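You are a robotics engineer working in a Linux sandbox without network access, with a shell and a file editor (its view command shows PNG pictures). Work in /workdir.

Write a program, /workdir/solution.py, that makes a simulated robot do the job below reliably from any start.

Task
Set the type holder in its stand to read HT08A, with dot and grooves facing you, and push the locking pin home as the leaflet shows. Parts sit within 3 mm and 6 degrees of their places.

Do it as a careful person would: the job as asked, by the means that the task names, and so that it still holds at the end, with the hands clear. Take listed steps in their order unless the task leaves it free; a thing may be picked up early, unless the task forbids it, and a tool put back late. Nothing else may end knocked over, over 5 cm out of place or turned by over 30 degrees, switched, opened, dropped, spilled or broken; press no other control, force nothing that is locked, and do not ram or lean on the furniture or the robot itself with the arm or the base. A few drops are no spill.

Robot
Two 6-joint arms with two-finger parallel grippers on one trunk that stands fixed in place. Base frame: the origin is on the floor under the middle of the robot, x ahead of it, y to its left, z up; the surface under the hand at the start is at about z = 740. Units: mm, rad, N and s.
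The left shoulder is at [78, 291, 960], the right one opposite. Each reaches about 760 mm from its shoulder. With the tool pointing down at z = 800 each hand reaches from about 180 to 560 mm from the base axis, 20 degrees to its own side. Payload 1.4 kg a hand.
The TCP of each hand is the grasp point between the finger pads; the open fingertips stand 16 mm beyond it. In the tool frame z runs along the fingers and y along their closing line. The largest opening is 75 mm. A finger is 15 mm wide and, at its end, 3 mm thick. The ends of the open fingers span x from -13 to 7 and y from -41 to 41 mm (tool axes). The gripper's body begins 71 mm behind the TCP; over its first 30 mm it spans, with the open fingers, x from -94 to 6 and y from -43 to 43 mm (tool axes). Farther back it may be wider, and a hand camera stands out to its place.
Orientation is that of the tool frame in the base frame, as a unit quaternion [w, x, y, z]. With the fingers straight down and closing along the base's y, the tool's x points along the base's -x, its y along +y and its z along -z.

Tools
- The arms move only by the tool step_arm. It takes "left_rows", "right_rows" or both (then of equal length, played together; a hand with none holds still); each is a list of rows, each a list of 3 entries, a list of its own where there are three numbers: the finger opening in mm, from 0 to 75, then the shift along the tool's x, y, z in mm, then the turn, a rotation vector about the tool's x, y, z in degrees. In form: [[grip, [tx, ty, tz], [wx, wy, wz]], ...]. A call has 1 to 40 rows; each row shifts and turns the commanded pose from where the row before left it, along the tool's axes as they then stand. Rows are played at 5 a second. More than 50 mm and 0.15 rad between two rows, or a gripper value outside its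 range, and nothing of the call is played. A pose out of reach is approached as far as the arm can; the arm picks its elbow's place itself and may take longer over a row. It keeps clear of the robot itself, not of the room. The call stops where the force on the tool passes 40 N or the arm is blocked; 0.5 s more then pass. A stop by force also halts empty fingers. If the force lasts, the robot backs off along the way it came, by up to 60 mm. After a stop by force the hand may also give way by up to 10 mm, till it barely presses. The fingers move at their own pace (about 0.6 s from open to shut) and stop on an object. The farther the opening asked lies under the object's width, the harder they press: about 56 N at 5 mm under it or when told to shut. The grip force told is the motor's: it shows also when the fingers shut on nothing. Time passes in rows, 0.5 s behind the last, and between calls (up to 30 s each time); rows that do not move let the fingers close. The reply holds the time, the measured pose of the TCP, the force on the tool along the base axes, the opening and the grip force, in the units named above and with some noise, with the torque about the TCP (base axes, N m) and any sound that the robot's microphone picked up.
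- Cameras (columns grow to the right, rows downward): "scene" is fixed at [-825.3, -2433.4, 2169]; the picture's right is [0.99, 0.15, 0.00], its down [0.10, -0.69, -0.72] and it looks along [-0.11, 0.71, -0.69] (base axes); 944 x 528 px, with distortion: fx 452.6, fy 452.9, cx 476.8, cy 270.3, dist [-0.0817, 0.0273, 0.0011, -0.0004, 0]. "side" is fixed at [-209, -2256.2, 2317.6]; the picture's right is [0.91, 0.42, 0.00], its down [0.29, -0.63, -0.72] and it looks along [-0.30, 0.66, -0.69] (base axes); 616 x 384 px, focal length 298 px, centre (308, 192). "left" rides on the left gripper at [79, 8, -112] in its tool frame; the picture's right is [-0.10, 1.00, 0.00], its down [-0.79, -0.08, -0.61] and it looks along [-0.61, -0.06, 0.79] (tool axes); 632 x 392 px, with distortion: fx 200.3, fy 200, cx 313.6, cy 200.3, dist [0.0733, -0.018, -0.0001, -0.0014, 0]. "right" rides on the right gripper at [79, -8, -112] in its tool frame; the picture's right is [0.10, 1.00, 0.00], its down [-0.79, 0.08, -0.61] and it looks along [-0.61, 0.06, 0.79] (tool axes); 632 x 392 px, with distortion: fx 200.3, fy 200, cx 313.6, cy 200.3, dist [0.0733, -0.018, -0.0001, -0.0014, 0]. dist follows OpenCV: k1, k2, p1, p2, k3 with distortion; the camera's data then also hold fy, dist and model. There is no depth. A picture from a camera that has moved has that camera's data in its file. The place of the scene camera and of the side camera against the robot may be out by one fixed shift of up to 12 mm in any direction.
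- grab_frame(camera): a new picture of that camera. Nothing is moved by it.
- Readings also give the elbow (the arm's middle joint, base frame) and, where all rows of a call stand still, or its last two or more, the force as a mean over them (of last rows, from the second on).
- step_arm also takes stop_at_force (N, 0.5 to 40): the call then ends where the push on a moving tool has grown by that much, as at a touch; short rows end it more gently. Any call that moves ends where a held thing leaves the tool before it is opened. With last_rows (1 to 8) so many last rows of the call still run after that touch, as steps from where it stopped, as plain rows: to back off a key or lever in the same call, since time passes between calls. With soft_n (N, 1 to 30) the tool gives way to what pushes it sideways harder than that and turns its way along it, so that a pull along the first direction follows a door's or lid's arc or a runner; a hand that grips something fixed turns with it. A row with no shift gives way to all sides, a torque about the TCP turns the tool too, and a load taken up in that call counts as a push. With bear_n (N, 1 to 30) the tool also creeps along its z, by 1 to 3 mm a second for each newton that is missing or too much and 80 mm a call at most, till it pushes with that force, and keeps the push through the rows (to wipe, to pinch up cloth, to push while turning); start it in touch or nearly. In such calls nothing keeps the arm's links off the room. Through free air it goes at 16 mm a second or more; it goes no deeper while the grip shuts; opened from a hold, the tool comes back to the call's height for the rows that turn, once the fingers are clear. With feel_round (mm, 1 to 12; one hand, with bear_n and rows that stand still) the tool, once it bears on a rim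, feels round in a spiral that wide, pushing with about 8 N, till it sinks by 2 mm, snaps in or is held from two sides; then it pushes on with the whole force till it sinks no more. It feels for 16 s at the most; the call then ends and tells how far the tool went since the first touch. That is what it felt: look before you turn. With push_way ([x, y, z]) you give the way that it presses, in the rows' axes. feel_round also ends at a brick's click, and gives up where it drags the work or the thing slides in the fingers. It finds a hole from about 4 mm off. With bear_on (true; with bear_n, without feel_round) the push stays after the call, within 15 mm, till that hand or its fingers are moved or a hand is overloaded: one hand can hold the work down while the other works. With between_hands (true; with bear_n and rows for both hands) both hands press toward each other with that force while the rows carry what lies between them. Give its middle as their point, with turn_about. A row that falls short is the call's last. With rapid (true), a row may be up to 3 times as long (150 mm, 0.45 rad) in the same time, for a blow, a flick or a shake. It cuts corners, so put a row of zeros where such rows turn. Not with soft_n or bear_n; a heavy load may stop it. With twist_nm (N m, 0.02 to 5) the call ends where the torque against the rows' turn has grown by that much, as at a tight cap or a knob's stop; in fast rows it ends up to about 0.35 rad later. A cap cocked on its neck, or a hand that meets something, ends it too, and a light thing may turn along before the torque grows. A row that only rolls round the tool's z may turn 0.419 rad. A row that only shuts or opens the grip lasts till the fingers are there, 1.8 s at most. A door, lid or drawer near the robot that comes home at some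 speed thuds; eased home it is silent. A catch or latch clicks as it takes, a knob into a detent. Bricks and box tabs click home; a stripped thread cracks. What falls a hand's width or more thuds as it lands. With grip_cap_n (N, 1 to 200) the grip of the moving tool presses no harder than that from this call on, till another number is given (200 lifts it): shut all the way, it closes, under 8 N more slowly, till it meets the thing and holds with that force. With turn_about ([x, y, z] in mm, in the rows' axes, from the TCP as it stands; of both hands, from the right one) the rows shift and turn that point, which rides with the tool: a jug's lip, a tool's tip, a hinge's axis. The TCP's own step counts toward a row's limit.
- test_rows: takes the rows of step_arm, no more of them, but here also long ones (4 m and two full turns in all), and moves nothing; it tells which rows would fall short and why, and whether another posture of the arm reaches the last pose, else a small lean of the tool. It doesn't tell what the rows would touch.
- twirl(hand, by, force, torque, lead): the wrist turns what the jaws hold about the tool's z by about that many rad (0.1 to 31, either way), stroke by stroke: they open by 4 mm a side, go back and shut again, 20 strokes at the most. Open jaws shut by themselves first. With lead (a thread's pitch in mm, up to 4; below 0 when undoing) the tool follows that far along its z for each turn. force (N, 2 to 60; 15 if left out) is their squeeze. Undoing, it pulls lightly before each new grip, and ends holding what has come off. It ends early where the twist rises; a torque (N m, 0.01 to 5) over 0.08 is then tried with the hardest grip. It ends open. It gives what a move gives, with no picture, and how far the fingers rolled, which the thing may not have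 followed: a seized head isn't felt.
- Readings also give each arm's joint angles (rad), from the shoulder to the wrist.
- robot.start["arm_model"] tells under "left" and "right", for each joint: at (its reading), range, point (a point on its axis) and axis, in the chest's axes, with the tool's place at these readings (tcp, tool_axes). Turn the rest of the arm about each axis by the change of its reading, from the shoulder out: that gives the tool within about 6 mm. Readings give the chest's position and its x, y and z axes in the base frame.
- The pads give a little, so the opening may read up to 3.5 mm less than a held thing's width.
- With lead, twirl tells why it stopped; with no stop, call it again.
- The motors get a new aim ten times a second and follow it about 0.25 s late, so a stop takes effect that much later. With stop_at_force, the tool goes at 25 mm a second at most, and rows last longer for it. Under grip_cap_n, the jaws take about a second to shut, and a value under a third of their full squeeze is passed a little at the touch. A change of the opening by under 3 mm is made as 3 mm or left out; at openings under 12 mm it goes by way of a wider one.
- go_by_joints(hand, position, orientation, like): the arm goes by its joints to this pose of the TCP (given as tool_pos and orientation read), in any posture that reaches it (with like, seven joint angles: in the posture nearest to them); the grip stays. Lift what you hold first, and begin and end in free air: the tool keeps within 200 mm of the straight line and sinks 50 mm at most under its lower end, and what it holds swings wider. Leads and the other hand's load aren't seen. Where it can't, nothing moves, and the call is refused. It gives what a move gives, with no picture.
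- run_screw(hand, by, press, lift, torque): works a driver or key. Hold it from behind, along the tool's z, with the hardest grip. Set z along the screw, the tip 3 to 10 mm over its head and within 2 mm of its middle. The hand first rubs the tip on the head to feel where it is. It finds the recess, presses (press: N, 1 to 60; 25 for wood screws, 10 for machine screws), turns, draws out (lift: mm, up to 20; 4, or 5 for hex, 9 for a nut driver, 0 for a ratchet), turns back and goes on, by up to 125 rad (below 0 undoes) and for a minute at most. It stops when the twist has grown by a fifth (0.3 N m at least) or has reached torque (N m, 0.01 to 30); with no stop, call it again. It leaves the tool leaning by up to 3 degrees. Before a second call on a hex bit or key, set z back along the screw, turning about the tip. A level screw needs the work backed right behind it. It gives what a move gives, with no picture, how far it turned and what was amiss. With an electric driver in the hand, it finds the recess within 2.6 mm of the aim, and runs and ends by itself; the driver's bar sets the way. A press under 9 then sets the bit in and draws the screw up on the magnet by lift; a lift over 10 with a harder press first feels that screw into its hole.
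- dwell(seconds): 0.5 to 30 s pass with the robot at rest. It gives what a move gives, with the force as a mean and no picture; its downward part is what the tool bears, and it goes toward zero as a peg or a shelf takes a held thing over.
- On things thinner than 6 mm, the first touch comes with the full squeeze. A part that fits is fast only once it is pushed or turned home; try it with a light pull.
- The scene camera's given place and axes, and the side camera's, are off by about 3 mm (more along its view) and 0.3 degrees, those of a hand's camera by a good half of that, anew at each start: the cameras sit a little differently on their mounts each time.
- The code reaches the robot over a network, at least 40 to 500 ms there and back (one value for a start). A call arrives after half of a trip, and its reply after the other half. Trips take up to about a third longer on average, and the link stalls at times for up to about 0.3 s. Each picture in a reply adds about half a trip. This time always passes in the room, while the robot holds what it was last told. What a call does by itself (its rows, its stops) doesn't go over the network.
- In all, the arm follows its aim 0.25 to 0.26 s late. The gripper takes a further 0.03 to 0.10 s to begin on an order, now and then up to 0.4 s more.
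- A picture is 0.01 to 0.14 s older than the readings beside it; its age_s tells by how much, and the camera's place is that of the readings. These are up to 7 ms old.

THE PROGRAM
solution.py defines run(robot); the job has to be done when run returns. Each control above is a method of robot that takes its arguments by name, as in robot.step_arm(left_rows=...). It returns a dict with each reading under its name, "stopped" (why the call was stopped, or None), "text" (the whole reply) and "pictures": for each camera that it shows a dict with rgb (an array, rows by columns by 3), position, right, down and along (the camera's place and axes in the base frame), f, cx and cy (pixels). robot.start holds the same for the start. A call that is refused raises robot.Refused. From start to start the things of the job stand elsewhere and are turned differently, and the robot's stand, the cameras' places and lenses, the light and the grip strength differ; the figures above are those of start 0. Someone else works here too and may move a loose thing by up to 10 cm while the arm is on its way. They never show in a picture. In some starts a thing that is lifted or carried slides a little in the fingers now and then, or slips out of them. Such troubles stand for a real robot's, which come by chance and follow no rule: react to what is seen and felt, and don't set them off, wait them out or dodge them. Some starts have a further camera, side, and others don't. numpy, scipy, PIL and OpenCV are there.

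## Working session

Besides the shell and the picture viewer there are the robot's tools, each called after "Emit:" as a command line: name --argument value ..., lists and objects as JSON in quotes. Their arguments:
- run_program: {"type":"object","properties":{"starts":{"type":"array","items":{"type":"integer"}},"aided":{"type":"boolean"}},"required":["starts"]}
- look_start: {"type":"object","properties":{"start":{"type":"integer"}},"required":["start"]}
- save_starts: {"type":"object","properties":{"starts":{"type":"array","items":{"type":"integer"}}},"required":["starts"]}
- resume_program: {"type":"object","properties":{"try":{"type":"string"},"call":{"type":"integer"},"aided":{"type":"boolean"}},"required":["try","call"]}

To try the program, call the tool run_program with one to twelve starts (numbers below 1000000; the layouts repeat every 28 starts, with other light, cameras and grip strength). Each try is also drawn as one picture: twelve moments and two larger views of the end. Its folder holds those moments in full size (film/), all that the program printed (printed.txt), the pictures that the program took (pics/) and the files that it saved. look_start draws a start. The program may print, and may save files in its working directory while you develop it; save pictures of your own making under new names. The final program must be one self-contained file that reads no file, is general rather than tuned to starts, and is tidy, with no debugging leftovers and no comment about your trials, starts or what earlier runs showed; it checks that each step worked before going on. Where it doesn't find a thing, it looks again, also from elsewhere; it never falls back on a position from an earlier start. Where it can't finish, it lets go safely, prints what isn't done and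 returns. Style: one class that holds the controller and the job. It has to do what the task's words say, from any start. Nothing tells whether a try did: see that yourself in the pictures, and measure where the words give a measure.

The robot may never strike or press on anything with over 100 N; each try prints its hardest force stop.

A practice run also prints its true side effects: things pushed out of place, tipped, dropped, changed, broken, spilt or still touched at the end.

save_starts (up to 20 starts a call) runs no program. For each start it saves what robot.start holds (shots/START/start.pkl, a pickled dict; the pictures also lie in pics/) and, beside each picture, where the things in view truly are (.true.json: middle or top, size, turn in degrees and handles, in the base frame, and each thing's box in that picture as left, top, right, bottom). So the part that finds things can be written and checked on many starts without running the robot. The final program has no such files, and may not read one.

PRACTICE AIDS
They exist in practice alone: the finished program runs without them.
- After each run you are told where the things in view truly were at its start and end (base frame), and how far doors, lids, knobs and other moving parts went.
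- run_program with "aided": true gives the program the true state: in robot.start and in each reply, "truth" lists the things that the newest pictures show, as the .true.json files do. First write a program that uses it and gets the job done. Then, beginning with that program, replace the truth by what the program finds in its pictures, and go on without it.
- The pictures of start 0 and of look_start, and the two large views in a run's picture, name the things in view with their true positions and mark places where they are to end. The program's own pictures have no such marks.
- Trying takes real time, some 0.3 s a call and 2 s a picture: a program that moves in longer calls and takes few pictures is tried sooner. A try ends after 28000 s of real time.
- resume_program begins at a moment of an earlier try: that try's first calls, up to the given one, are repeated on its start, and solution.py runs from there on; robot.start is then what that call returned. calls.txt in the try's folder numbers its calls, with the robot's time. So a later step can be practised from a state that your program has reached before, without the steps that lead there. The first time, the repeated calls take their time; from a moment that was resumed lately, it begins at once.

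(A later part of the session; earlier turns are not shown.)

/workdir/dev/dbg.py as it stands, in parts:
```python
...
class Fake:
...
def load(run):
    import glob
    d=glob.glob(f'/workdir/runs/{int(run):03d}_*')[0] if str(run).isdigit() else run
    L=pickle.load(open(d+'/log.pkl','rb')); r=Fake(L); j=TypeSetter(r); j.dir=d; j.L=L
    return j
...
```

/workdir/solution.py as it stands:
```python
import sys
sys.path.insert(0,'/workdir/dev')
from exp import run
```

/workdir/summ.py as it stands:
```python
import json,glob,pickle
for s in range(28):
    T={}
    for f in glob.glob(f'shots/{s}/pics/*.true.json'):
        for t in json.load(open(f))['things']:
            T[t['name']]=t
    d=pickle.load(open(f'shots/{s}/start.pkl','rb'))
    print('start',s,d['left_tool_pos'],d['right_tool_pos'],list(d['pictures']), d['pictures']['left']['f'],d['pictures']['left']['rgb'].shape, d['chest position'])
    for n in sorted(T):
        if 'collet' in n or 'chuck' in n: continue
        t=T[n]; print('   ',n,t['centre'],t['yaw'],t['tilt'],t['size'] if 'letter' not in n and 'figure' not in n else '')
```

```bash
cd /workdir; cat src/c_hand.py src/d_shape.py src/m_ctrl.py
```

```text
# ---------------------------------------------------------------- the hand's own shape

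# A finger from tip to root: z, far edge in x, thickness (tool frame, mm).
FINGER = np.array([(15, -7, 3), (0, -20, 5.5), (-13, -33, 8), (-32, -56, 16), (-42, -87, 20),
                   (-53, -96, 25), (-70, -96, 25)])
FINGER_BACK = 7.0
HAND_BOXES = [((-95, -44, -101), (7, 44, -68)), ((-80, -36, -145), (-8, 36, -101)),
              ((-8, -24, -135), (70, 24, -112)), ((64, -30, -146), (101, 30, -101)),
              ((-82, -40, -205), (-6, 40, -145))]


def spaced(a, b, gap):
    return np.linspace(a, b, max(2, int(np.ceil(np.max(np.abs(np.subtract(b, a))) / gap)) + 1))


def box_skin(low, high, gap):
    P = np.stack(np.meshgrid(*[spaced(a, b, gap) for a, b in zip(low, high)]), axis=-1).reshape(-1, 3)
    return P[np.any((P == low) | (P == high), axis=1)]


def hand_pieces(opening, gap=10.0):
    """Points on the convex pieces of a hand."""
    pieces = []
    for side in (-1, 1):
        for a, b in zip(FINGER, FINGER[1:]):
            fine = gap * (0.6 if b[0] > -20 else 1.2)
            pieces.append(np.array([(x, side * (opening / 2 + y), z)
                                    for z, edge, thick in spaced(a, b, 1.5 * fine)
                                    for x in spaced(edge, FINGER_BACK, fine) for y in (0, thick)]))
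    return pieces + [box_skin(low, high, 1.6 * gap) for low, high in HAND_BOXES]


def fill_hull(mask, uv):
    uv = uv[uv[:, 0] > -900]
    if len(uv) > 2:
        cv2.fillConvexPoly(mask, cv2.convexHull(np.round(uv).astype(np.int32)), 1)


def own_hand_mask(lens, mount, opening):
    mask = np.zeros(lens.size[::-1], np.uint8)
    for piece in hand_pieces(opening, 7.0)[:-3]:
        fill_hull(mask, to_pixels(lens, apply(inv(mount), piece)))
    return dilate(mask, 5)


def arm_beads(frames):
    """Centres and radii of balls that cover an arm from the shoulder to the wrist."""
    p = frames[..., :3, 3]
    t = np.linspace(0, 1, 6)[:, None]
    beads = [p[..., i, None, :] * (1 - t) + p[..., i + 1, None, :] * t for i in (1, 2)]
    return np.concatenate(beads + [p[..., 4:5, :]], axis=-2), np.r_[[50.0] * 6, 62, 60, 55, 50, 45, 42, 45]


def other_arm_mask(view, frames, opening):
    mask = np.zeros(view.lens.size[::-1], np.uint8)
    for piece in hand_pieces(opening):
        fill_hull(mask, project(view, apply(frames[6], piece)))
    ball = unit(box_skin((-1, -1, -1), (1, 1, 1), 0.5))
    for centre, radius in zip(*arm_beads(frames)):
        fill_hull(mask, project(view, centre + radius * ball))
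    return dilate(mask, 5)


# ---------------------------------------------------------------- colours

def add_colours(view):
    logs = np.log(blur(view.rgb, 0.8) + 3)
    view.shade = logs.mean(axis=2)
    logs = blur(logs, 0.8)
    view.hue = logs[..., :2] - logs[..., 1:]


def table_pixels(view):
    x, y = np.meshgrid(np.arange(200, 620, 5), np.arange(-200, 380, 5))
    uv = project(view, np.stack([x, y, 0 * x + TABLE], axis=-1).reshape(-1, 3))
    return uv[lookup(view.clear, uv) > 0]


def table_hue(views):
    """The commonest hue over the work area."""
    hues = np.vstack([sample(view.hue, table_pixels(view)) for view in views])
    hue = np.median(hues, axis=0)
    for _ in range(6):
        hue = hues[np.all(np.abs(hues - hue) < [0.04, 0.06], axis=1)].mean(axis=0)
    return hue


def mark_table(view, hue):
    view.tint = view.hue - hue.astype(np.float32)
    like = np.all(np.abs(view.tint) < [0.06, 0.085], axis=2) & (view.shade > np.log(40)) & (view.clear > 0)
    view.table = erode(dilate(erode(like, 5), 5), 5)


# ---------------------------------------------------------------- the parts' shapes
# Seen from the front, x runs to the right, y to the back and z up. An edge sample holds its
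# point, its direction, the normals of its two faces and, if known, the way to its darker side.

TYPE_HALF = np.array([7.0, 7.0, 21.5])
HEAD_HALF = np.array([47.0, 13.5, 13.5])
SHANK_RADIUS, HOLDER_HEIGHT = 9.0, 67.0
SLOT_PITCH, SLOT_HALF, SLOT_DEPTH = 17.1, 7.3, 20.0
PIN_HOLE = np.array([47.0, -8.0, -10.7])
PIN_SHAFT, PIN_HEAD, PIN_HEAD_RADIUS = 90.0, 18.0, 7.0
SEAT, RAILS = 48.3, 52.5


def edge(a, b, first, second, dark=(0, 0, 0), gap=2.5):
    a, b = np.array(a, float), np.array(b, float)
    length = norm(b - a)
    count = max(1, round((length - 2) / gap))
    along = 1 + (np.arange(count) + 0.5) * (length - 2) / count
    return np.array([[a + unit(b - a) * t, unit(b - a), first, second, dark] for t in along])


def box_edges(low, high, skip=(), dark=False, gap=2.5):
    """The edges of a box but those of the faces (axis, 0 for low or 1 for high) in skip."""
    corners, edges = np.array([low, high], float), []
    for k in range(3):
        i, j = (k + 1) % 3, (k + 2) % 3
        for a, b in ((0, 0), (0, 1), (1, 0), (1, 1)):
            if (i, a) not in skip and (j, b) not in skip:
                ends = corners.copy()
                ends[:, i], ends[:, j] = corners[a, i], corners[b, j]
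                first, second = np.eye(3)[i] * (2 * a - 1), np.eye(3)[j] * (2 * b - 1)
                edges.append(edge(*ends, first, second, -dark * unit(first + second), gap))
    return np.vstack(edges)


def ring(centre, normal, radius, rim=False, dark=False):
    u = unit(np.cross(normal, [0.3, 0.5, 0.8]))
    angles = np.linspace(0, 2 * np.pi, int(3 * radius), endpoint=False)
    spokes = np.outer(np.cos(angles), u) + np.outer(np.sin(angles), np.cross(normal, u))
    return np.array([[centre + radius * d, np.cross(normal, d), normal, d if rim else normal, -dark * d]
                     for d in spokes])


def make_shape(edges, boxes, rods=(), hiding=None):
    """boxes enclose the thing; the first `hiding` of them also hide what is behind them."""
    return Record(edges=np.vstack(edges), boxes=np.array(boxes, float), rods=rods,
                  hiding=np.array(boxes[:hiding], float), skin=np.vstack([box_skin(*box, 7.0) for box in boxes]))


def holder_shape():
    head = (-HEAD_HALF - [0, 0, 13.5], HEAD_HALF - [0, 0, 13.5])
    edges = [box_edges(*head, gap=3.5), ring([0, -13.5, -11], -EY, 5), ring(PIN_HOLE, EX, 4)]
    for slot in range(-2, 3):
        for out in (EX, EY, -EX, -EY):
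            middle, half = slot * SLOT_PITCH * EX + SLOT_HALF * out, SLOT_HALF * np.cross(EZ, out)
            edges.append(edge(middle - half, middle + half, EZ, EZ, -out, 3.5))
    return make_shape(edges, [head, ((-9, -9, -HOLDER_HEIGHT), (9, 9, -27))],
                      [((0, 0, -62), (0, 0, -29), SHANK_RADIUS)], hiding=1)


def stand_shape():
    plate, body = ((-61.5, -36.5, 0), (61.5, 36.5, 7)), ((-34, -21.5, 7), (34, 21.5, SEAT))
    rails = [((-34, y, SEAT), (34, y + 7.5, RAILS)) for y in (-21.5, 14)]
    edges = [box_edges(*plate, [(2, 0)], gap=5), box_edges(*body, [(2, 1)], gap=4),
             ring(SEAT * EZ, EZ, 9.55, dark=True), ring([0, -21.5, 35], -EY, 5)]
    edges += [box_edges(*rail, [(2, 0)], gap=5) for rail in rails]
    for side in (-1, 1):
        edges += [edge([34 * side, -14, SEAT], [34 * side, 14, SEAT], side * EX, EZ, gap=4),
                  ring([50 * side, 0, 8], EZ, 5.5)]
    bolts = [((x - 6, -6, 7), (x + 6, 6, 12)) for x in (-50, 50)]
    return make_shape(edges, [plate, body, *rails, *bolts], hiding=4)


def pin_shape():
    head = ((0, -7, -7), (PIN_HEAD, 7, 7))
    return make_shape([ring(0 * EX, -EX, 7, rim=True), ring(PIN_HEAD * EX, EX, 7, rim=True)],
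                      [((0, -5, -5), (PIN_HEAD, 5, 5)), head, ((-PIN_SHAFT, -2.5, -2.5), (0, 2.5, 2.5))],
                      [((-84, 0, 0), (-1, 0, 0), 2.5), ((0, 0, 0), (PIN_HEAD, 0, 0), 7.0)], hiding=1)


TYPE = make_shape([box_edges(-TYPE_HALF, TYPE_HALF, dark=True)], [(-TYPE_HALF, TYPE_HALF)])
HOLDER, STAND, PIN = holder_shape(), stand_shape(), pin_shape()


def behind(P, eye, boxes):
    """Which points a box hides from the eye."""
    way = eye - P
    way = np.where(np.abs(way) < 1e-6, 1e-6, way)
    a, b = (boxes[:, None, 0] + 0.3 - P) / way, (boxes[:, None, 1] - 0.3 - P) / way
    enter, leave = np.minimum(a, b).max(axis=2), np.maximum(a, b).min(axis=2)
    return np.any((leave > np.maximum(enter, 0)) & (enter < 1), axis=0)


def in_sight(view, P, others):
    seen = lookup(view.clear, project(view, P)) > 0
    for other in others:
        back = inv(other.pose)
        seen &= ~behind(apply(back, P), apply(back, view.pose[:3, 3]), other.shape.hiding)
    return seen


def facing(edges, eye):
    """Which edge samples show to the eye(s); those of a dark thing only on its outline."""
    toward = unit(eye[..., None, :] - edges[:, 0])
    first, second = np.sum(toward * edges[:, 2], axis=-1), np.sum(toward * edges[:, 3], axis=-1)
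    outline_only = edges[:, 4].any(axis=1) & np.any(edges[:, 2] != edges[:, 3], axis=1)
    return np.where(outline_only, first * second < 0, np.maximum(first, second) > 0.12)


def outline(shape, pose, view, others=()):
    """Points, directions and darker sides of the edges that a view shows, in the base frame."""
    eye = apply(inv(pose), view.pose[:3, 3])
    edges = [shape.edges[facing(shape.edges, eye)]]
    for a, b, radius in shape.rods:
        axis = edge(a, b, EZ, EZ, gap=3.0)
        across = eye - a - axis[0, 1] * ((eye - a) @ axis[0, 1])
        near = min(radius / norm(across), 1)
        for side in (-1, 1):
            edges.append(axis.copy())
            edges[-1][:, 0] += radius * (near * unit(across) + side * np.sqrt(1 - near ** 2)
                                         * np.cross(axis[0, 1], unit(across)))
    edges = np.vstack(edges)
    edges = edges[~behind(edges[:, 0], eye, shape.hiding)]
    P = apply(pose, edges[:, 0])
    seen = in_sight(view, P, others)
    return P[seen], edges[seen, 1] @ pose[:3, :3].T, edges[seen, 4] @ pose[:3, :3].T


def silhouette(view, things, grow=0):
    mask = np.zeros_like(view.clear)
    for thing in things:
        for box in thing.shape.boxes:
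            fill_hull(mask, project(view, apply(thing.pose, box_skin(*box, 30.0))))
    return dilate(mask, 2 * grow + 1)


# ---------------------------------------------------------------- fitting shapes to pictures

def smooth(view):
    if not hasattr(view, "smooth"):
        view.smooth = blur(view.rgb, 0.6)
        view.grain = 3 + 3 * np.median(norm(view.smooth[:170:2, 2::2] - view.smooth[:170:2, 1:-1:2]))
    return view.smooth


def find_edges(view, P, directions, darker, reach):
    """For each sample: the picture's normal, the way along it to the edge, the edge's weight."""
    uv = project(view, P)
    along = unit(project(view, P + 0.5 * directions) - uv)
    normal = along[:, ::-1] * [-1, 1]
    steps = np.arange(-reach - 1, reach + 1.01, 0.5)
    across = uv[:, None] + normal[:, None] * steps[:, None]
    profile = sum(sample(smooth(view), across + k * along[:, None], cv2.INTER_CUBIC) for k in (-0.7, 0.7)) / 2
    slope = profile[:, 2:] - profile[:, :-2]
    sense = np.sign(np.sum((project(view, P + darker) - uv) * normal, axis=1))[:, None]
    strength = np.where(darker.any(axis=1)[:, None], np.maximum(-sense * slope.sum(axis=2), 0) / 1.7, norm(slope))
    inner, steps = strength[:, 1:-1], steps[2:-2]
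    peaks = (inner >= strength[:, :-2]) & (inner > strength[:, 2:])
    merit = peaks * inner / (inner + 2 * view.grain) * np.exp(-(steps / reach) ** 2)
    best, rows = merit.argmax(axis=1), np.arange(len(P))
    peak = strength[rows, best + 1]
    offset = steps[best] + np.clip(0.5 * peak_offset(strength[rows, best], peak, strength[rows, best + 2]), -0.3, 0.3)
    return normal, offset, (merit.max(axis=1) > 0) * peak ** 2 / (peak ** 2 + view.grain ** 2)


LOOSE = np.r_[[10.0] * 3, [0.2] * 3]
RESTING = np.r_[10, 10, 0.5, 0.005, 0.005, 0.2]


def fit(things, views, spread=LOOSE, reaches=(5, 4, 3, 2, 1.5, 1.5), others=(), wobble=0.5):
    """The twist that lays things, moved as one, on the pictures' edges, and the share that agrees.

    spread is the twist's expected size, wobble (pixels) that of each picture's own shift."""
    x, agreement = np.zeros(6), 0.0
    for reach in reaches:
        H, g = np.diag(1 / spread ** 2), -x / spread ** 2
        moved = twisted(things[0].pose, x)
        placed = [Record(shape=t.shape, pose=moved @ inv(things[0].pose) @ t.pose) for t in things]
        agreeing, total = 0.0, 10.0
        for view in views:
            parts = [outline(t.shape, t.pose, view, [*others, *(o for o in placed if o is not t)]) for t in placed]
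            P, directions, darker = (np.vstack(column) for column in zip(*parts))
            if len(P) < 6:
                continue
            normal, offset, weight = find_edges(view, P, directions, darker, reach)
            agreeing, total = agreeing + np.sum(weight * np.exp(-offset ** 2)), total + len(P)
            uv = project(view, P)
            slope = np.stack([np.sum((project(view, P + 0.5 * d) - uv) * normal, axis=1) * 2 for d in np.eye(3)], 1)
            J = np.c_[slope, np.cross(P - moved[:3, 3], slope), normal]
            weight = weight / (1 + (offset / (0.3 * reach)) ** 2) / 0.6 ** 2
            A, b = J.T @ (weight[:, None] * J), J.T @ (weight * offset)
            own = A[:6, 6:] @ np.linalg.inv(A[6:, 6:] + np.eye(2) / wobble ** 2)
            H, g = H + A[:6, :6] - own @ A[6:, :6], g + b[:6] - own @ b[6:]
        x, agreement = x + np.linalg.solve(H, g), agreeing / total
    return x, agreement


def refit(thing, views, spread=LOOSE, **options):
    x, thing.agreement = fit([thing], views, spread, **options)
    thing.pose = twisted(thing.pose, x)
    return thing


def anchor(view, things, others=()):
    """Corrects a view's place by things whose places are known."""
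    x, agreement = fit(things, [view], np.r_[[1.5] * 3, [0.004] * 3], (5, 4, 3, 2, 1.5, 1.5), others, wobble=0.01)
    view.pose = things[0].pose @ inv(twisted(things[0].pose, x)) @ view.pose
    return agreement


class Trouble(Exception):
    """A step that did not work."""


class TypeSetter:
    """Drives both arms and does the job."""

    def __init__(self, robot):
        self.robot = robot
        self.reply = robot.start
        self.views = []
        self.arms = {hand: arm_geometry(robot.start["arm_model"][hand]) for hand in HANDS}
        for hand, arm in self.arms.items():
            picture = robot.start["pictures"][hand]
            tool = robot.start["arm_model"][hand]
            arm.aim = axes_frame(tool["tool_axes"], np.array(tool["tcp"]) + SHOULDER_Z * EZ)
            arm.mount = inv(arm.aim) @ camera_pose(picture)
            arm.lens = lens_of(picture)
            arm.errors, arm.lag = np.zeros(24), np.zeros(6)
            arm.q = solve_joints(arm, arm.aim)[0]
            arm.grip, arm.hue, arm.masks = 75.0, None, {}

    # ------------------------------------------------------------ readings

    def note(self, reply):
        self.reply = reply
        for hand, arm in self.arms.items():
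            q = solve_joints(arm, read_pose(reply, hand))[0]
            moved = np.abs(q - arm.q) > 0.003
            arm.lag = np.where(moved, np.sign(q - arm.q), arm.lag)
            arm.q = q
        return reply

    def frames(self, hand):
        """Where the links and the tool truly are."""
        arm = self.arms[hand]
        return link_frames(arm, arm.q + joint_error(arm, gravity_load(link_frames(arm, arm.q)), arm.lag))

    def tool(self, hand):
        return self.frames(hand)[6]

    def motor_angles(self, hand, pose):
        """The joint readings at which the tool truly has this pose."""
        arm = self.arms[hand]
        q = solve_joints(arm, pose)[0]
        return q - joint_error(arm, gravity_load(link_frames(arm, q)), arm.lag)

    def opening(self, hand):
        return self.reply[hand + "_width"]

    def look(self, hand):
        arm, other = self.arms[hand], HANDS[hand == "left"]
        picture = self.robot.grab_frame(camera=hand)["pictures"][hand]
        q = solve_joints(arm, camera_pose(picture) @ inv(arm.mount))[0]
        view = Record(hand=hand, rgb=picture["rgb"], lens=arm.lens, q=q, lag=arm.lag, scatter=np.zeros(6),
                      load=gravity_load(link_frames(arm, q)), opening=self.opening(hand))
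        place_view(arm, view)
        width = round(view.opening)
        if width not in arm.masks:
            arm.masks[width] = own_hand_mask(arm.lens, arm.mount, width)
        view.clear = 1 - (arm.masks[width] | other_arm_mask(view, self.frames(other), self.opening(other)))
        add_colours(view)
        if arm.hue is not None:
            mark_table(view, arm.hue)
        self.views.append(view)
        return view

    def calibrate(self, views):
        for hand, arm in self.arms.items():
            own = [view for view in views if view.hand == hand]
            arm.hue = table_hue(own)
            for view in own:
                mark_table(view, arm.hue)
        for reach, cell, sigma, step in ((16, 3, 5, 16), (8, 1.5, 1.5, 28), (4, 1.2, 0.7, 24)):
            miss = adjust_errors(self.arms, views, match_table(views, reach, cell, step), sigma)
        return miss

    # ------------------------------------------------------------ motion

    def play(self, hand, aims, **options):
        """Sends the arm's aim through these poses, one row each."""
        arm = self.arms[hand]
        for first in range(0, len(aims), 40):
            rows = []
            for aim in aims[first:first + 40]:
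                step = inv(arm.aim) @ aim
                move, turn = step[:3, 3].round(1), np.degrees(rotation_vector(step)).round(1)
                rows.append([float(arm.grip), move.tolist(), turn.tolist()])
                arm.aim = arm.aim @ frame(rotation(np.radians(turn)), move)
            reply = self.note(self.robot.step_arm(**{hand + "_rows": rows}, **options))
            if reply["stopped"]:
                break
        return reply

    def aim_angles(self, hand):
        return solve_joints(self.arms[hand], self.arms[hand].aim)[0]

    def joint_line(self, hand, a, b, stride=40.0):
        arm = self.arms[hand]
        poses = tool_pose(arm, np.linspace(a, b, 21))
        pace = max(norm(np.diff(poses[:, :3, 3], axis=0)).max() / stride,
                   angle_between(poses[1:], poses[:-1]).max() / (stride * 0.19))
        return list(tool_pose(arm, np.linspace(a, b, int(20 * pace) + 2)[1:]))
```

```bash
cd /workdir; cat dev/dbg.py dev/xb.py dev/xi.py dev/exp.py dev/tmp1.py dev/build.py
```

```text
import sys,pickle,time,os
sys.path.insert(0,'/workdir/dev')
from sol import *
np.set_printoptions(precision=2,suppress=True,linewidth=190)
DOWN=ry(180)
class Logged:
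    def __init__(s,r): s.r=r; s.start=r.start; s.log=[('start',{},r.start)]; s.Refused=r.Refused
    def __getattr__(s,n):
        def f(**kw):
            o=getattr(s.r,n)(**kw); s.log.append((n,kw,o)); return o
        return f
    def save(s): pickle.dump(s.log,open('log.pkl','wb'))
class Fake:
    class Refused(Exception): pass
    def __init__(s,L): s.start=L[0][2]
    def grab_frame(s,camera): return s.next
def load(run):
    import glob
    d=glob.glob(f'/workdir/runs/{int(run):03d}_*')[0] if str(run).isdigit() else run
    L=pickle.load(open(d+'/log.pkl','rb')); r=Fake(L); j=TypeSetter(r); j.dir=d; j.L=L
    return j
def views(j,upto=None):
    for i,(n,kw,o) in enumerate(j.L[1:],1):
        if 'clock' in o: j.note(o)
        if n=='grab_frame':
            j.robot.next=o; v=TypeSetter.look(j,kw['camera']); v.call=i; v.truth=o.get('truth')
            if upto and len(j.views)>=upto: break
    return j.views
def showcal(j):
    for h,a in j.arms.items():
        p=a.errors; print(h,'off',np.degrees(p[:6]),'mount',p[6:9],np.degrees(p[9:12]),'sag',np.degrees(p[12:18]),'back',np.degrees(p[18:]))
def grid(ims,cols=3,out='/workdir/pics/m.png'):
    ims=[np.dstack([i]*3) if i.ndim==2 else i for i in ims]
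    rows=[ims[i:i+cols] for i in range(0,len(ims),cols)]
    rows=[np.hstack([np.pad(i,((0,max(j.shape[0] for j in r)-i.shape[0]),(0,3),(0,0))) for i in r]) for r in rows if r]
    W=max(r.shape[1] for r in rows); cv2.imwrite(out,np.vstack([np.pad(r,((0,3),(0,W-r.shape[1]),(0,0))) for r in rows])[...,::-1].astype(np.uint8))
def euler(M): return Rotation.from_matrix(M[:3,:3]).as_euler('xyz',True)
def draw(v,things,size=460,pad=14,gain=1.,dots=True,centre=None,others=()):
    U=[project(v,outline(t.shape,t.pose,v,[o for o in [*things,*others] if o is not t])[0]) for t in things]
    A=project(v,np.vstack([apply(t.pose,t.shape.skin) for t in (things if centre is None else [centre])])); A=A[A[:,0]>-900]
    if not len(A): return np.zeros((size,size,3),np.uint8)
    c=(A.min(0)+A.max(0))/2;h=(A.max(0)-A.min(0)).max()/2+pad; s=size/2/h
    W=np.array([[s,0,s*(h-c[0])],[0,s,s*(h-c[1])]]);im=cv2.warpAffine(v.rgb,W,(size,size),flags=cv2.INTER_CUBIC)
    im=np.clip(255*(im/255.*gain)**(0.8 if gain>1 else 1),0,255).astype(np.uint8)
    if dots:
      for u,col in zip(U,[(0,255,0),(255,255,0),(255,0,255),(0,255,255)]*9):
        for p in u@W[:,:2].T+W[:,2]: cv2.circle(im,tuple(int(x) for x in p*16),12,col,-1,cv2.LINE_AA,4)
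    return im
def thing(shape,pose): return Record(shape=shape,pose=pose)
def seterr(j,f='/workdir/dev/err11.pkl'):
    for h,(e,hue) in pickle.load(open(f,'rb')).items(): j.arms[h].errors=e; j.arms[h].hue=hue
    return j
def ps(M): return f'{M[:3,3]} {euler(M)}'
from dbg import *
import glob
class X(TypeSetter):
    verbose=True
    def ck(s,name):
        r=s.robot; V=s.views; s.robot=None; s.views=[]
        n=s.n0+len(r.log)-1
        s.nck=n; pickle.dump(s,open(f'/workdir/dev/ck/{s.reply["clock"]:.1f}.pkl','wb')); s.robot=r; s.views=V; print('CK',name,'call',n,'clock',s.reply['clock'])
    def reach(s,h,M):
        m=solve_joints(s.arms[h],M)[1]
        if m<0.02: raise Trouble(f'unreachable {M[:3,3]} {m}')
    def jmove(s,h,M,hold=3):
        s.reach(h,M); a=s.joint_line(h,s.aim_angles(h),s.motor_angles(h,M)); return s.play(h,a+[a[-1]]*hold)
    def err(s,h,M):
        e=twist_between(M,s.tool(h)); return np.r_[e[:3],np.degrees(e[3:])]
    def settle(s,h,M,tol=.7,n=6):
        arm=s.arms[h]
        for i in range(n):
            e=s.err(h,M)
            if s.verbose: print('  settle',e,'cmd-q',np.degrees(s.aim_angles(h)-arm.q))
            if norm(e[:3])<tol and norm(e[3:])<.5: break
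            q=s.aim_angles(h)+s.motor_angles(h,M)-arm.q
            s.play(h,s.joint_line(h,s.aim_angles(h),q,5)+[tool_pose(arm,q)]*2)
    def line(s,h,d,stride=10,hold=2,**kw):
        A=s.arms[h].aim; n=int(np.ceil(norm(np.array(d,float))/stride))
        return s.play(h,[shift(*(np.array(d)*min(i,n)/n))@A for i in range(1,n+1+hold)],**kw)
    def grip(s,h,g,n=1,**kw):
        s.arms[h].grip=g; return s.play(h,[s.arms[h].aim]*n,**kw)
    def truth(s,h,name=None):
        v=s.look(h); T={t['name']:t for t in s.robot.log[-1][2]['truth']}
        if name:
            t=T.get(name)
            if t: print('  truth',name,t['centre'],t['yaw'],t['tilt'])
            return t
        return T
    def say(s,h,tag=''):
        o=s.reply; print(tag,'| stop',o['stopped'],'| tcp',s.tool(h)[:3,3],'F',o[h+'_ft_force'],'w',o[h+'_width'],o[h+'_grasp_force'],'t',o['clock'])
def begin(robot,err='/workdir/dev/err11.pkl'):
    r=Logged(robot)
    if robot.start.get('clock',0)>0:
        f=max((f for f in glob.glob('/workdir/dev/ck/*.pkl') if -.2<robot.start['clock']-float(f.split('/')[-1][:-4])<1.5),key=os.path.getmtime); print(f,list(robot.start)); j=pickle.load(open(f,'rb')); j.robot=r; j.n0=j.nck; j.resumed=True
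    else:
        j=X(r); j.n0=0; j.resumed=False
        if err:
            for h,(e,hue) in pickle.load(open(err,'rb')).items(): j.arms[h].errors=e; j.arms[h].hue=hue
    return j
STIFF=np.array([300,380,340,23,27,20.]); FRIC=np.radians([.06,.28,.14,.38,.40,.42])
def between(A,B,n):
    x=twist_between(A,B); return [twisted(A,x*i/n) for i in range(1,n+1)]
class X(X):
    def setup(s):
        for h,a in s.arms.items():
            if not hasattr(a,'goal'): a.goal=s.motor_angles(h,s.tool(h)); a.slack=np.zeros(6); a.trim=np.zeros(6); a.weight=0.; a.tip=np.zeros(3)
    def follow(s,h,poses,force=(0,0,0),force0=None,hold=2):
        arm=s.arms[h]; aims=[]; force=np.array(force,float); f0=force if force0 is None else np.array(force0,float)
        for i,M in enumerate(poses):
            s.reach(h,M)
            q=s.motor_angles(h,M); arm.slack=np.clip(arm.slack+2*(q-arm.goal),-FRIC,FRIC); arm.goal=q
            F=link_frames(arm,q); f=f0+(force-f0)*(i+1)/len(poses)
            tau=jacobian(F,apply(F[6],arm.tip))[:3].T@f/1000+jacobian(F,apply(F[6],[0,0,15]))[:3].T@EZ*arm.weight/1000
            aims.append(tool_pose(arm,q+arm.slack+arm.trim+tau/STIFF))
        return s.play(h,aims+aims[-1:]*hold)
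    def go(s,h,M,hold=3):
        arm=s.arms[h]; s.reach(h,M)
        return s.follow(h,s.joint_line(h,solve_joints(arm,s.tool(h))[0],solve_joints(arm,M)[0],32),hold=hold)
    def straight(s,h,M,stride=12,**kw):
        A=s.tool(h); n=int(max(norm(M[:3,3]-A[:3,3])/stride,angle_between(A,M)/(stride*.3)))+1
        return s.follow(h,between(A,M,n),**kw)
    def settle(s,h,M,tol=.8,n=5):
        arm=s.arms[h]
        for i in range(n):
            e=s.err(h,M)
            if s.verbose: print('  settle',e,'trim',np.degrees(arm.trim))
            if norm(e[:3])<tol and norm(e[3:])<.5: break
            d=s.motor_angles(h,M)-arm.q
            arm.slack=np.clip(arm.slack+1.5*d,-FRIC,FRIC); arm.trim+=.5*d
            s.follow(h,[M],hold=1)
from xb import *
def insert(j,h,S,part,low,lean,depth,bias=3.,press=3.,side=2.5,name=None):
    """S: hole frame; part: the part's bottom frame in the tool; low: low point on the bottom"""
    arm=j.arms[h]; low=np.array(low,float); d=unit(low); arm.tip=apply(part,low)
    def pose(off,z,a): return S@shift(*(low+d*off+z*EZ))@frame(rotation(np.cross(EZ,d)*np.radians(a)))@shift(*-low)@inv(part)
    def where(tag):
        P=inv(S)@j.tool(h)@part; print('   ',tag,'low',apply(P,low)-low,'rot',euler(P),j.reply[h+'_ft_force']); return apply(P,low)-low
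    R=S[:3,:3]; dn=R@-EZ; sd=R@d
    j.straight(h,pose(-bias,4,lean)); j.settle(h,pose(-bias,4,lean),1.0); where('hover')
    j.follow(h,between(pose(-bias,4,lean),pose(-bias,-2,lean),4),dn*press,0*dn); where('down')
    j.follow(h,between(pose(-bias,-2,lean),pose(1.5,-3.5,lean),6),dn*press+sd*side,dn*press); p=where('slid')
    A=shift(*(R@(p*[1,1,0])))
    j.follow(h,between(A@pose(0,p[2],lean),A@pose(0,-5,0),8),dn*press+sd*side*.5,dn*press+sd*side); p=where('upright')
    A=shift(*(R@(p*[1,1,0])))
    j.follow(h,between(A@pose(0,p[2],0),A@pose(0,-depth,0),max(4,int(depth/3))),dn*press,dn*press); p=where('in')
    if name: j.truth(h,name)
    return p
from xi import *
def run(robot):
    j=begin(robot); j.setup(); h='left'; t0=time.time(); arm=j.arms[h]; j.verbose=False
    try:
        arm.trim[:]=0
        P=shift(441-4.4,230,740)@rz(-141)
        G=shift(0,0,43-1)@rz(90)@ry(-25)@DOWN
        arm.grip=45
        j.go(h,shift(0,0,100)@P@G); j.straight(h,shift(0,0,20)@P@G); j.settle(h,shift(0,0,20)@P@G); j.truth(h,'figure zero type')
        j.straight(h,P@G); j.settle(h,P@G,1.2)
        j.grip(h,5); part=inv(j.tool(h))@P; print(part); j.say(h); arm.weight=.6
        j.straight(h,shift(0,0,110)@P@G); j.truth(h,'figure zero type')
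        S=shift(465.7,99.6,817)@rz(-90)
        j.go(h,shift(0,0,25)@S@inv(part));j.settle(h,shift(0,0,25)@S@inv(part)); print((j.tool(h)@part)[:3,3]+[0,0,21.5]); j.truth(h,'figure zero type'); j.ck('type above')
        for off in ((0,0),(1.5,1.5),(-1.5,1.5),(-1.5,-1.5),(1.5,-1.5)):
            print('offset',off)
            p=insert(j,h,S@shift(*off),part,(7,7,0),9,9,bias=4.5,press=2,side=2.5,name='figure zero type')
            j.straight(h,shift(0,0,14)@j.tool(h),5)
    finally: j.robot.save(); print(time.time()-t0)
from dbg import *
j=seterr(load(16)); V=views(j)
print([ (t['name'],t['centre']) for t in V[2].truth if 'zero' in t['name'] or 'holder' in t['name']])
st=thing(STAND,shift(465.45,99.65,740)@rz(-90.1)); ims=[]
for v in V[2:6]:
    H=thing(HOLDER,st.pose@shift(0,0,77)); t=time.time()
    p=v.pose.copy(); a=anchor(v,[st],[H]); print('anchor',a,twist_between(p,v.pose),time.time()-t)
    refit(H,[v],np.r_[1,1,3,.01,.01,.03],wobble=.01); print(ps(inv(st.pose)@H.pose),H.agreement)
    T=thing(TYPE,v.tool@np.array([[0,-.9,-.43,20.37],[-1,0,0,0],[0,.43,-.9,33.2],[0,0,0,1]])@shift(0,0,21.5))
    T.pose=axes_frame(T.pose[:3,:3].T,T.pose[:3,3])
    refit(T,[v],np.r_[3,3,3,.03,.03,.03],wobble=.01); print('   ',ps(inv(v.tool)@T.pose),T.agreement)
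    ims.append(draw(v,[st,H,T],800,gain=1.5))
grid(ims,2)
import glob,sys
src=''.join(open(f).read() for f in sorted(glob.glob('/workdir/src/[a-z]_*.py')))
open('/workdir/dev/sol.py','w').write(src)
if 'final' in sys.argv: open('/workdir/solution.py','w').write(src)
```

```bash
cd /workdir; python3 - <<'E'
import re
s=open('dev/dbg.py').read()
s=s.replace("L=pickle.load(open(d+'/log.pkl','rb')); r=Fake(L)","L=pickle.load(open(d+'/log.pkl','rb'))\n    if L[0][2].get('clock',0)>0: L[0]=('start',{},pickle.load(open('/workdir/shots/%d/start.pkl'%int(d.split('start')[-1]),'rb')))\n    r=Fake(L)")
open('dev/dbg.py','w').write(s)
E
ls shots; cd dev; python3 build.py; python3 tmp1.py
```

```text
0
1
10
11
12
13
14
15
16
17
18
19
2
20
21
22
23
24
25
26
27
3
4
5
6
7
8
9
[('type holder', [470.0, 100.0, 784.0]), ('figure zero type', [470.0, 103.0, 861.0]), ('holder block', [500.0, 250.0, 759.0])]
anchor 0.5248778352994388 [ 1.46 -1.9   0.09  0.    0.01 -0.  ] 0.011430025100708008
[ 0.59  0.14 75.01] [0.5  0.12 0.37] 0.6774431460894967
    [12.66 -3.16 13.68] [154.99  -1.   -90.56] 0.6135416983168318
anchor 0.4045957503981094 [ 0.84 -2.21 -0.57  0.   -0.   -0.  ] 0.010760068893432617
[ 0.28  0.66 76.37] [-1.67 -0.38 -1.33] 0.2267339177026331
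    [14.03 -3.22  7.91] [153.77  -1.8  -90.97] 0.36750529414569194
anchor 0.3975165450947629 [ 1.11 -2.37 -0.35  0.   -0.   -0.  ] 0.010205745697021484
[ 0.28  1.09 75.96] [-1.66 -0.39 -1.85] 0.2292595608509032
    [13.2  -2.96  7.85] [153.43  -0.91 -90.5 ] 0.41913798595911417
anchor 0.40083799491190175 [ 0.84 -2.41 -0.37  0.   -0.   -0.  ] 0.011281013488769531
[ 0.23  1.12 76.12] [-1.49 -0.48 -1.77] 0.22199883699989112
    [ 9.38 -2.74 12.33] [154.46  -0.36 -89.96] 0.3625569853569509
```

```bash
cd /workdir; python3 summ.py | head -120; ls pics
```

```text
start 0 [298.6, 154.4, 977.8] [318.3, -103.1, 978.6] ['scene', 'right', 'left', 'side'] 200.3 (392, 632, 3) [-0.1, -0.1, 960.0]
    figure eight type [448.0, -76.0, 761.0] -37.0 0 
    figure zero type [478.0, 304.0, 761.0] -77.0 0 
    letter a type [449.0, 29.0, 761.0] -125.0 0 
    letter h type [608.0, 45.0, 761.0] -44.0 0 
    letter m type [413.0, 123.0, 767.0] -90.0 0 
    letter t type [473.0, 182.0, 761.0] 168.0 0 
    letter v type [367.0, 169.0, 767.0] -90.0 0 
    letter x type [367.0, 77.0, 767.0] -90.0 0 
    locking pin [393.0, -143.0, 745.0] -24.0 15 [108.0, 14.0, 14.0]
    pin rest [369.0, -63.0, 752.0] -59.0 0 [80.0, 40.0, 24.0]
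    type block [390.0, 100.0, 748.0] -90.0 0 [176.0, 84.0, 16.0]
    type holder [586.0, -46.0, 773.0] 29.0 0 [94.0, 27.0, 67.0]
start 1 [309.6, 131.3, 978.1] [309.8, -129.2, 978.3] ['scene', 'right', 'left', 'side'] 200.3 (392, 632, 3) [-0.1, -0.1, 960.2]
    figure eight type [428.0, -54.0, 761.0] -32.0 0 
    figure zero type [302.0, -23.0, 761.0] 29.0 0 
    letter a type [475.0, 285.0, 761.0] -26.0 0 
    letter h type [523.0, 308.0, 761.0] 107.0 0 
    letter m type [363.0, 123.0, 767.0] -90.0 0 
    letter t type [363.0, -197.0, 761.0] -42.0 0 
    letter v type [317.0, 169.0, 767.0] -90.0 0 
    letter x type [317.0, 77.0, 767.0] -90.0 0 
    locking pin [446.0, -173.0, 745.0] 122.0 75 [108.0, 14.0, 14.0]
    pin rest [350.0, -95.0, 752.0] -90.0 0 [80.0, 40.0, 24.0]
    type block [340.0, 100.0, 748.0] -90.0 0 [176.0, 84.0, 16.0]
    type holder [499.0, -6.0, 781.0] -123.0 0 [94.0, 27.0, 67.0]
start 2 [323.1, 228.7, 1006.7] [277.2, -434.5, 976.8] ['scene', 'right', 'left', 'side'] 200.3 (392, 632, 3) [0.1, -0.2, 960.1]
    figure eight type [427.0, 322.0, 761.0] 86.0 0 
    figure zero type [345.0, 25.0, 761.0] -19.0 0 
    holder block [500.0, 250.0, 759.0] -90.0 0 [68.0, 68.0, 38.0]
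    knurled nut [320.0, -425.0, 752.0] -90.0 0 [50.0, 50.0, 24.0]
    letter a type [579.0, 93.0, 761.0] -157.0 0 
    letter h type [412.0, -34.0, 761.0] -109.0 0 
    letter m type [363.0, 173.0, 767.0] -90.0 0 
    letter t type [476.0, 355.0, 761.0] -162.0 0 
    letter v type [317.0, 219.0, 767.0] -90.0 0 
    letter x type [317.0, 127.0, 767.0] -90.0 0 
    locking pin [542.0, -121.0, 745.0] 169.0 15 [108.0, 14.0, 14.0]
    type block [340.0, 150.0, 748.0] -90.0 0 [176.0, 84.0, 16.0]
    type holder [479.0, 191.0, 773.0] 12.0 0 [94.0, 27.0, 67.0]
start 3 [293.4, 162.6, 1010.5] [265.3, -451.3, 1016.1] ['scene', 'right', 'left', 'side'] 200.3 (392, 632, 3) [0.1, -0.2, 959.8]
    figure eight type [425.0, 176.0, 761.0] -149.0 0 
    figure zero type [311.0, -4.0, 761.0] -44.0 0 
    knurled nut [320.0, -475.0, 752.0] -90.0 0 [50.0, 50.0, 24.0]
    letter a type [237.0, 75.0, 761.0] -122.0 0 
    letter h type [467.0, -162.0, 761.0] -128.0 0 
    letter m type [363.0, 123.0, 767.0] -90.0 0 
    letter t type [411.0, 254.0, 761.0] -173.0 0 
    letter v type [317.0, 169.0, 767.0] -90.0 0 
    letter x type [317.0, 77.0, 767.0] -90.0 0 
    locking pin [413.0, -54.0, 745.0] 121.0 15 [108.0, 14.0, 14.0]
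    type block [340.0, 100.0, 748.0] -90.0 0 [176.0, 84.0, 16.0]
    type holder [529.0, -64.0, 753.0] -164.0 90 [94.0, 27.0, 67.0]
start 4 [283.9, 178.0, 999.6] [263.4, -76.3, 978.1] ['scene', 'right', 'left', 'side'] 200.3 (392, 632, 3) [-0.1, 0.1, 960.0]
    figure eight type [408.0, 163.0, 761.0] -159.0 0 
    figure zero type [248.0, -54.0, 761.0] 136.0 0 
    holder block [500.0, 201.0, 759.0] -91.0 0 [68.0, 68.0, 38.0]
    letter a type [367.0, 309.0, 761.0] 154.0 0 
    letter h type [402.0, 39.0, 761.0] 37.0 0 
    letter m type [363.0, 123.0, 767.0] -90.0 0 
    letter t type [303.0, 220.0, 761.0] -42.0 0 
    letter v type [317.0, 169.0, 767.0] -90.0 0 
    letter x type [317.0, 77.0, 767.0] -90.0 0 
    locking pin [483.0, -65.0, 745.0] -171.0 15 [108.0, 14.0, 14.0]
    pin rest [350.0, -95.0, 752.0] -90.0 0 [80.0, 40.0, 24.0]
    type block [340.0, 100.0, 748.0] -90.0 0 [176.0, 84.0, 16.0]
    type holder [495.0, 139.0, 769.0] -1.0 45 [94.0, 27.0, 67.0]
start 5 [287.5, 170.7, 1030.9] [316.3, -108.0, 978.8] ['scene', 'right', 'left', 'side'] 200.3 (392, 632, 3) [-0.1, 0.1, 960.1]
    figure eight type [266.0, -8.0, 761.0] 128.0 0 
    figure zero type [332.0, -164.0, 761.0] 109.0 0 
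    letter a type [433.0, 235.0, 761.0] 125.0 0 
    letter h type [502.0, -73.0, 761.0] -180.0 0 
    letter m type [363.0, 173.0, 767.0] -90.0 0 
    letter t type [464.0, -3.0, 761.0] 90.0 0 
    letter v type [317.0, 219.0, 767.0] -90.0 0 
    letter x type [317.0, 127.0, 767.0] -90.0 0 
    locking pin [416.0, -113.0, 745.0] 46.0 15 [108.0, 14.0, 14.0]
    pin rest [350.0, -45.0, 752.0] -90.0 0 [80.0, 40.0, 24.0]
    type block [340.0, 150.0, 748.0] -90.0 0 [176.0, 84.0, 16.0]
    type holder [496.0, 148.0, 781.0] 147.0 0 [94.0, 27.0, 67.0]
start 6 [325.8, 223.8, 978.1] [294.6, -401.2, 977.8] ['scene', 'right', 'left', 'side'] 200.3 (392, 632, 3) [-0.1, 0.1, 960.0]
    figure eight type [327.0, -25.0, 761.0] -159.0 0 
    figure zero type [380.0, -48.0, 761.0] 103.0 0 
    knurled nut [270.0, -475.0, 752.0] -90.0 0 [50.0, 50.0, 24.0]
    letter a type [433.0, 144.0, 747.0] -177.0 90 
    letter h type [201.0, -5.0, 761.0] 40.0 0 
    letter m type [313.0, 123.0, 767.0] -90.0 0 
    letter t type [520.0, -16.0, 761.0] 25.0 0 
    letter v type [267.0, 169.0, 767.0] -90.0 0 
    letter x type [267.0, 77.0, 767.0] -90.0 0 
    locking pin [369.0, 150.0, 745.0] 78.0 15 [108.0, 14.0, 14.0]
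    type block [290.0, 100.0, 748.0] -90.0 0 [176.0, 84.0, 16.0]
    type holder [499.0, 287.0, 773.0] -123.0 0 [94.0, 27.0, 67.0]
start 7 [312.2, 243.9, 977.9] [268.5, -55.5, 978.0] ['scene', 'right', 'left', 'side'] 200.3 (392, 632, 3) [0.1, -0.1, 960.1]
    figure eight type [521.0, 254.0, 761.0] 82.0 0 
    figure zero type [346.0, 123.0, 761.0] 161.0 0 
    letter a type [508.0, 294.0, 761.0] -108.0 0 
    letter h type [510.0, 181.0, 747.0] 88.0 90 
    letter m type [462.0, 223.0, 767.0] -91.0 0 
    letter t type [366.0, 315.0, 761.0] 8.0 0 
    letter v type [416.0, 270.0, 767.0] -91.0 0 
    letter x type [415.0, 178.0, 767.0] -94.0 0 
    locking pin [372.0, 11.0, 745.0] -72.0 15 [108.0, 14.0, 14.0]
    pin rest [450.0, 5.0, 752.0] -90.0 0 [80.0, 40.0, 24.0]
    type block [438.0, 201.0, 748.0] -91.0 0 [176.0, 84.0, 16.0]
    type holder [494.0, 80.0, 758.0] 48.0 73 [94.0, 27.0, 67.0]
start 8 [307.5, 251.0, 1006.7] [289.4, -412.6, 977.4] ['scene', 'right', 'left', 'side'] 200.3 (392, 632, 3) [0.1, -0.2, 960.2]
    figure eight type [583.0, 167.0, 747.0] -179.0 90 
    figure zero type [605.0, 185.0, 761.0] -119.0 0 
    knurled nut [370.0, -425.0, 752.0] -90.0 0 [50.0, 50.0, 24.0]
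    letter a type [485.0, -152.0, 761.0] -39.0 0 
    letter h type [466.0, -38.0, 761.0] -68.0 0 
    letter m type [421.0, 173.0, 767.0] -99.0 0 
    letter t type [511.0, 162.0, 769.0] -125.0 0 
    letter v type [383.0, 226.0, 767.0] -99.0 0 
    letter x type [368.0, 135.0, 767.0] -99.0 0 
    locking pin [395.0, 71.0, 759.0] 80.0 6 [108.0, 14.0, 14.0]
    type block [395.0, 154.0, 748.0] -99.0 0 [176.0, 84.0, 16.0]
    type holder [492.0, 332.0, 773.0] 169.0 0 [94.0, 27.0, 67.0]
start 9 [268.9, 289.4, 1006.1] [273.6, -5.4, 978.8] ['scene', 'right', 'left', 'side'] 200.3 (392, 632, 3) [-0.0, -0.2, 960.1]
m.png
m1.png
m2.pngTraceback (most recent call last):
  File "/workdir/summ.py", line 8, in <module>
    print('start',s,d['left_tool_pos'],d['right_tool_pos'],list(d['pictures']), d['pictures']['left']['f'],d['pictures']['left']['rgb'].shape, d['chest position'])
    ~~~~~^^^^^^^^^^^^^^^^^^^^^^^^^^^^^^^^^^^^^^^^^^^^^^^^^^^^^^^^^^^^^^^^^^^^^^^^^^^^^^^^^^^^^^^^^^^^^^^^^^^^^^^^^^^^^^^^^^^^^^^^^^^^^^^^^^^^^^^^^^^^^^^^^^^^^^^^^^
BrokenPipeError: [Errno 32] Broken pipe
```

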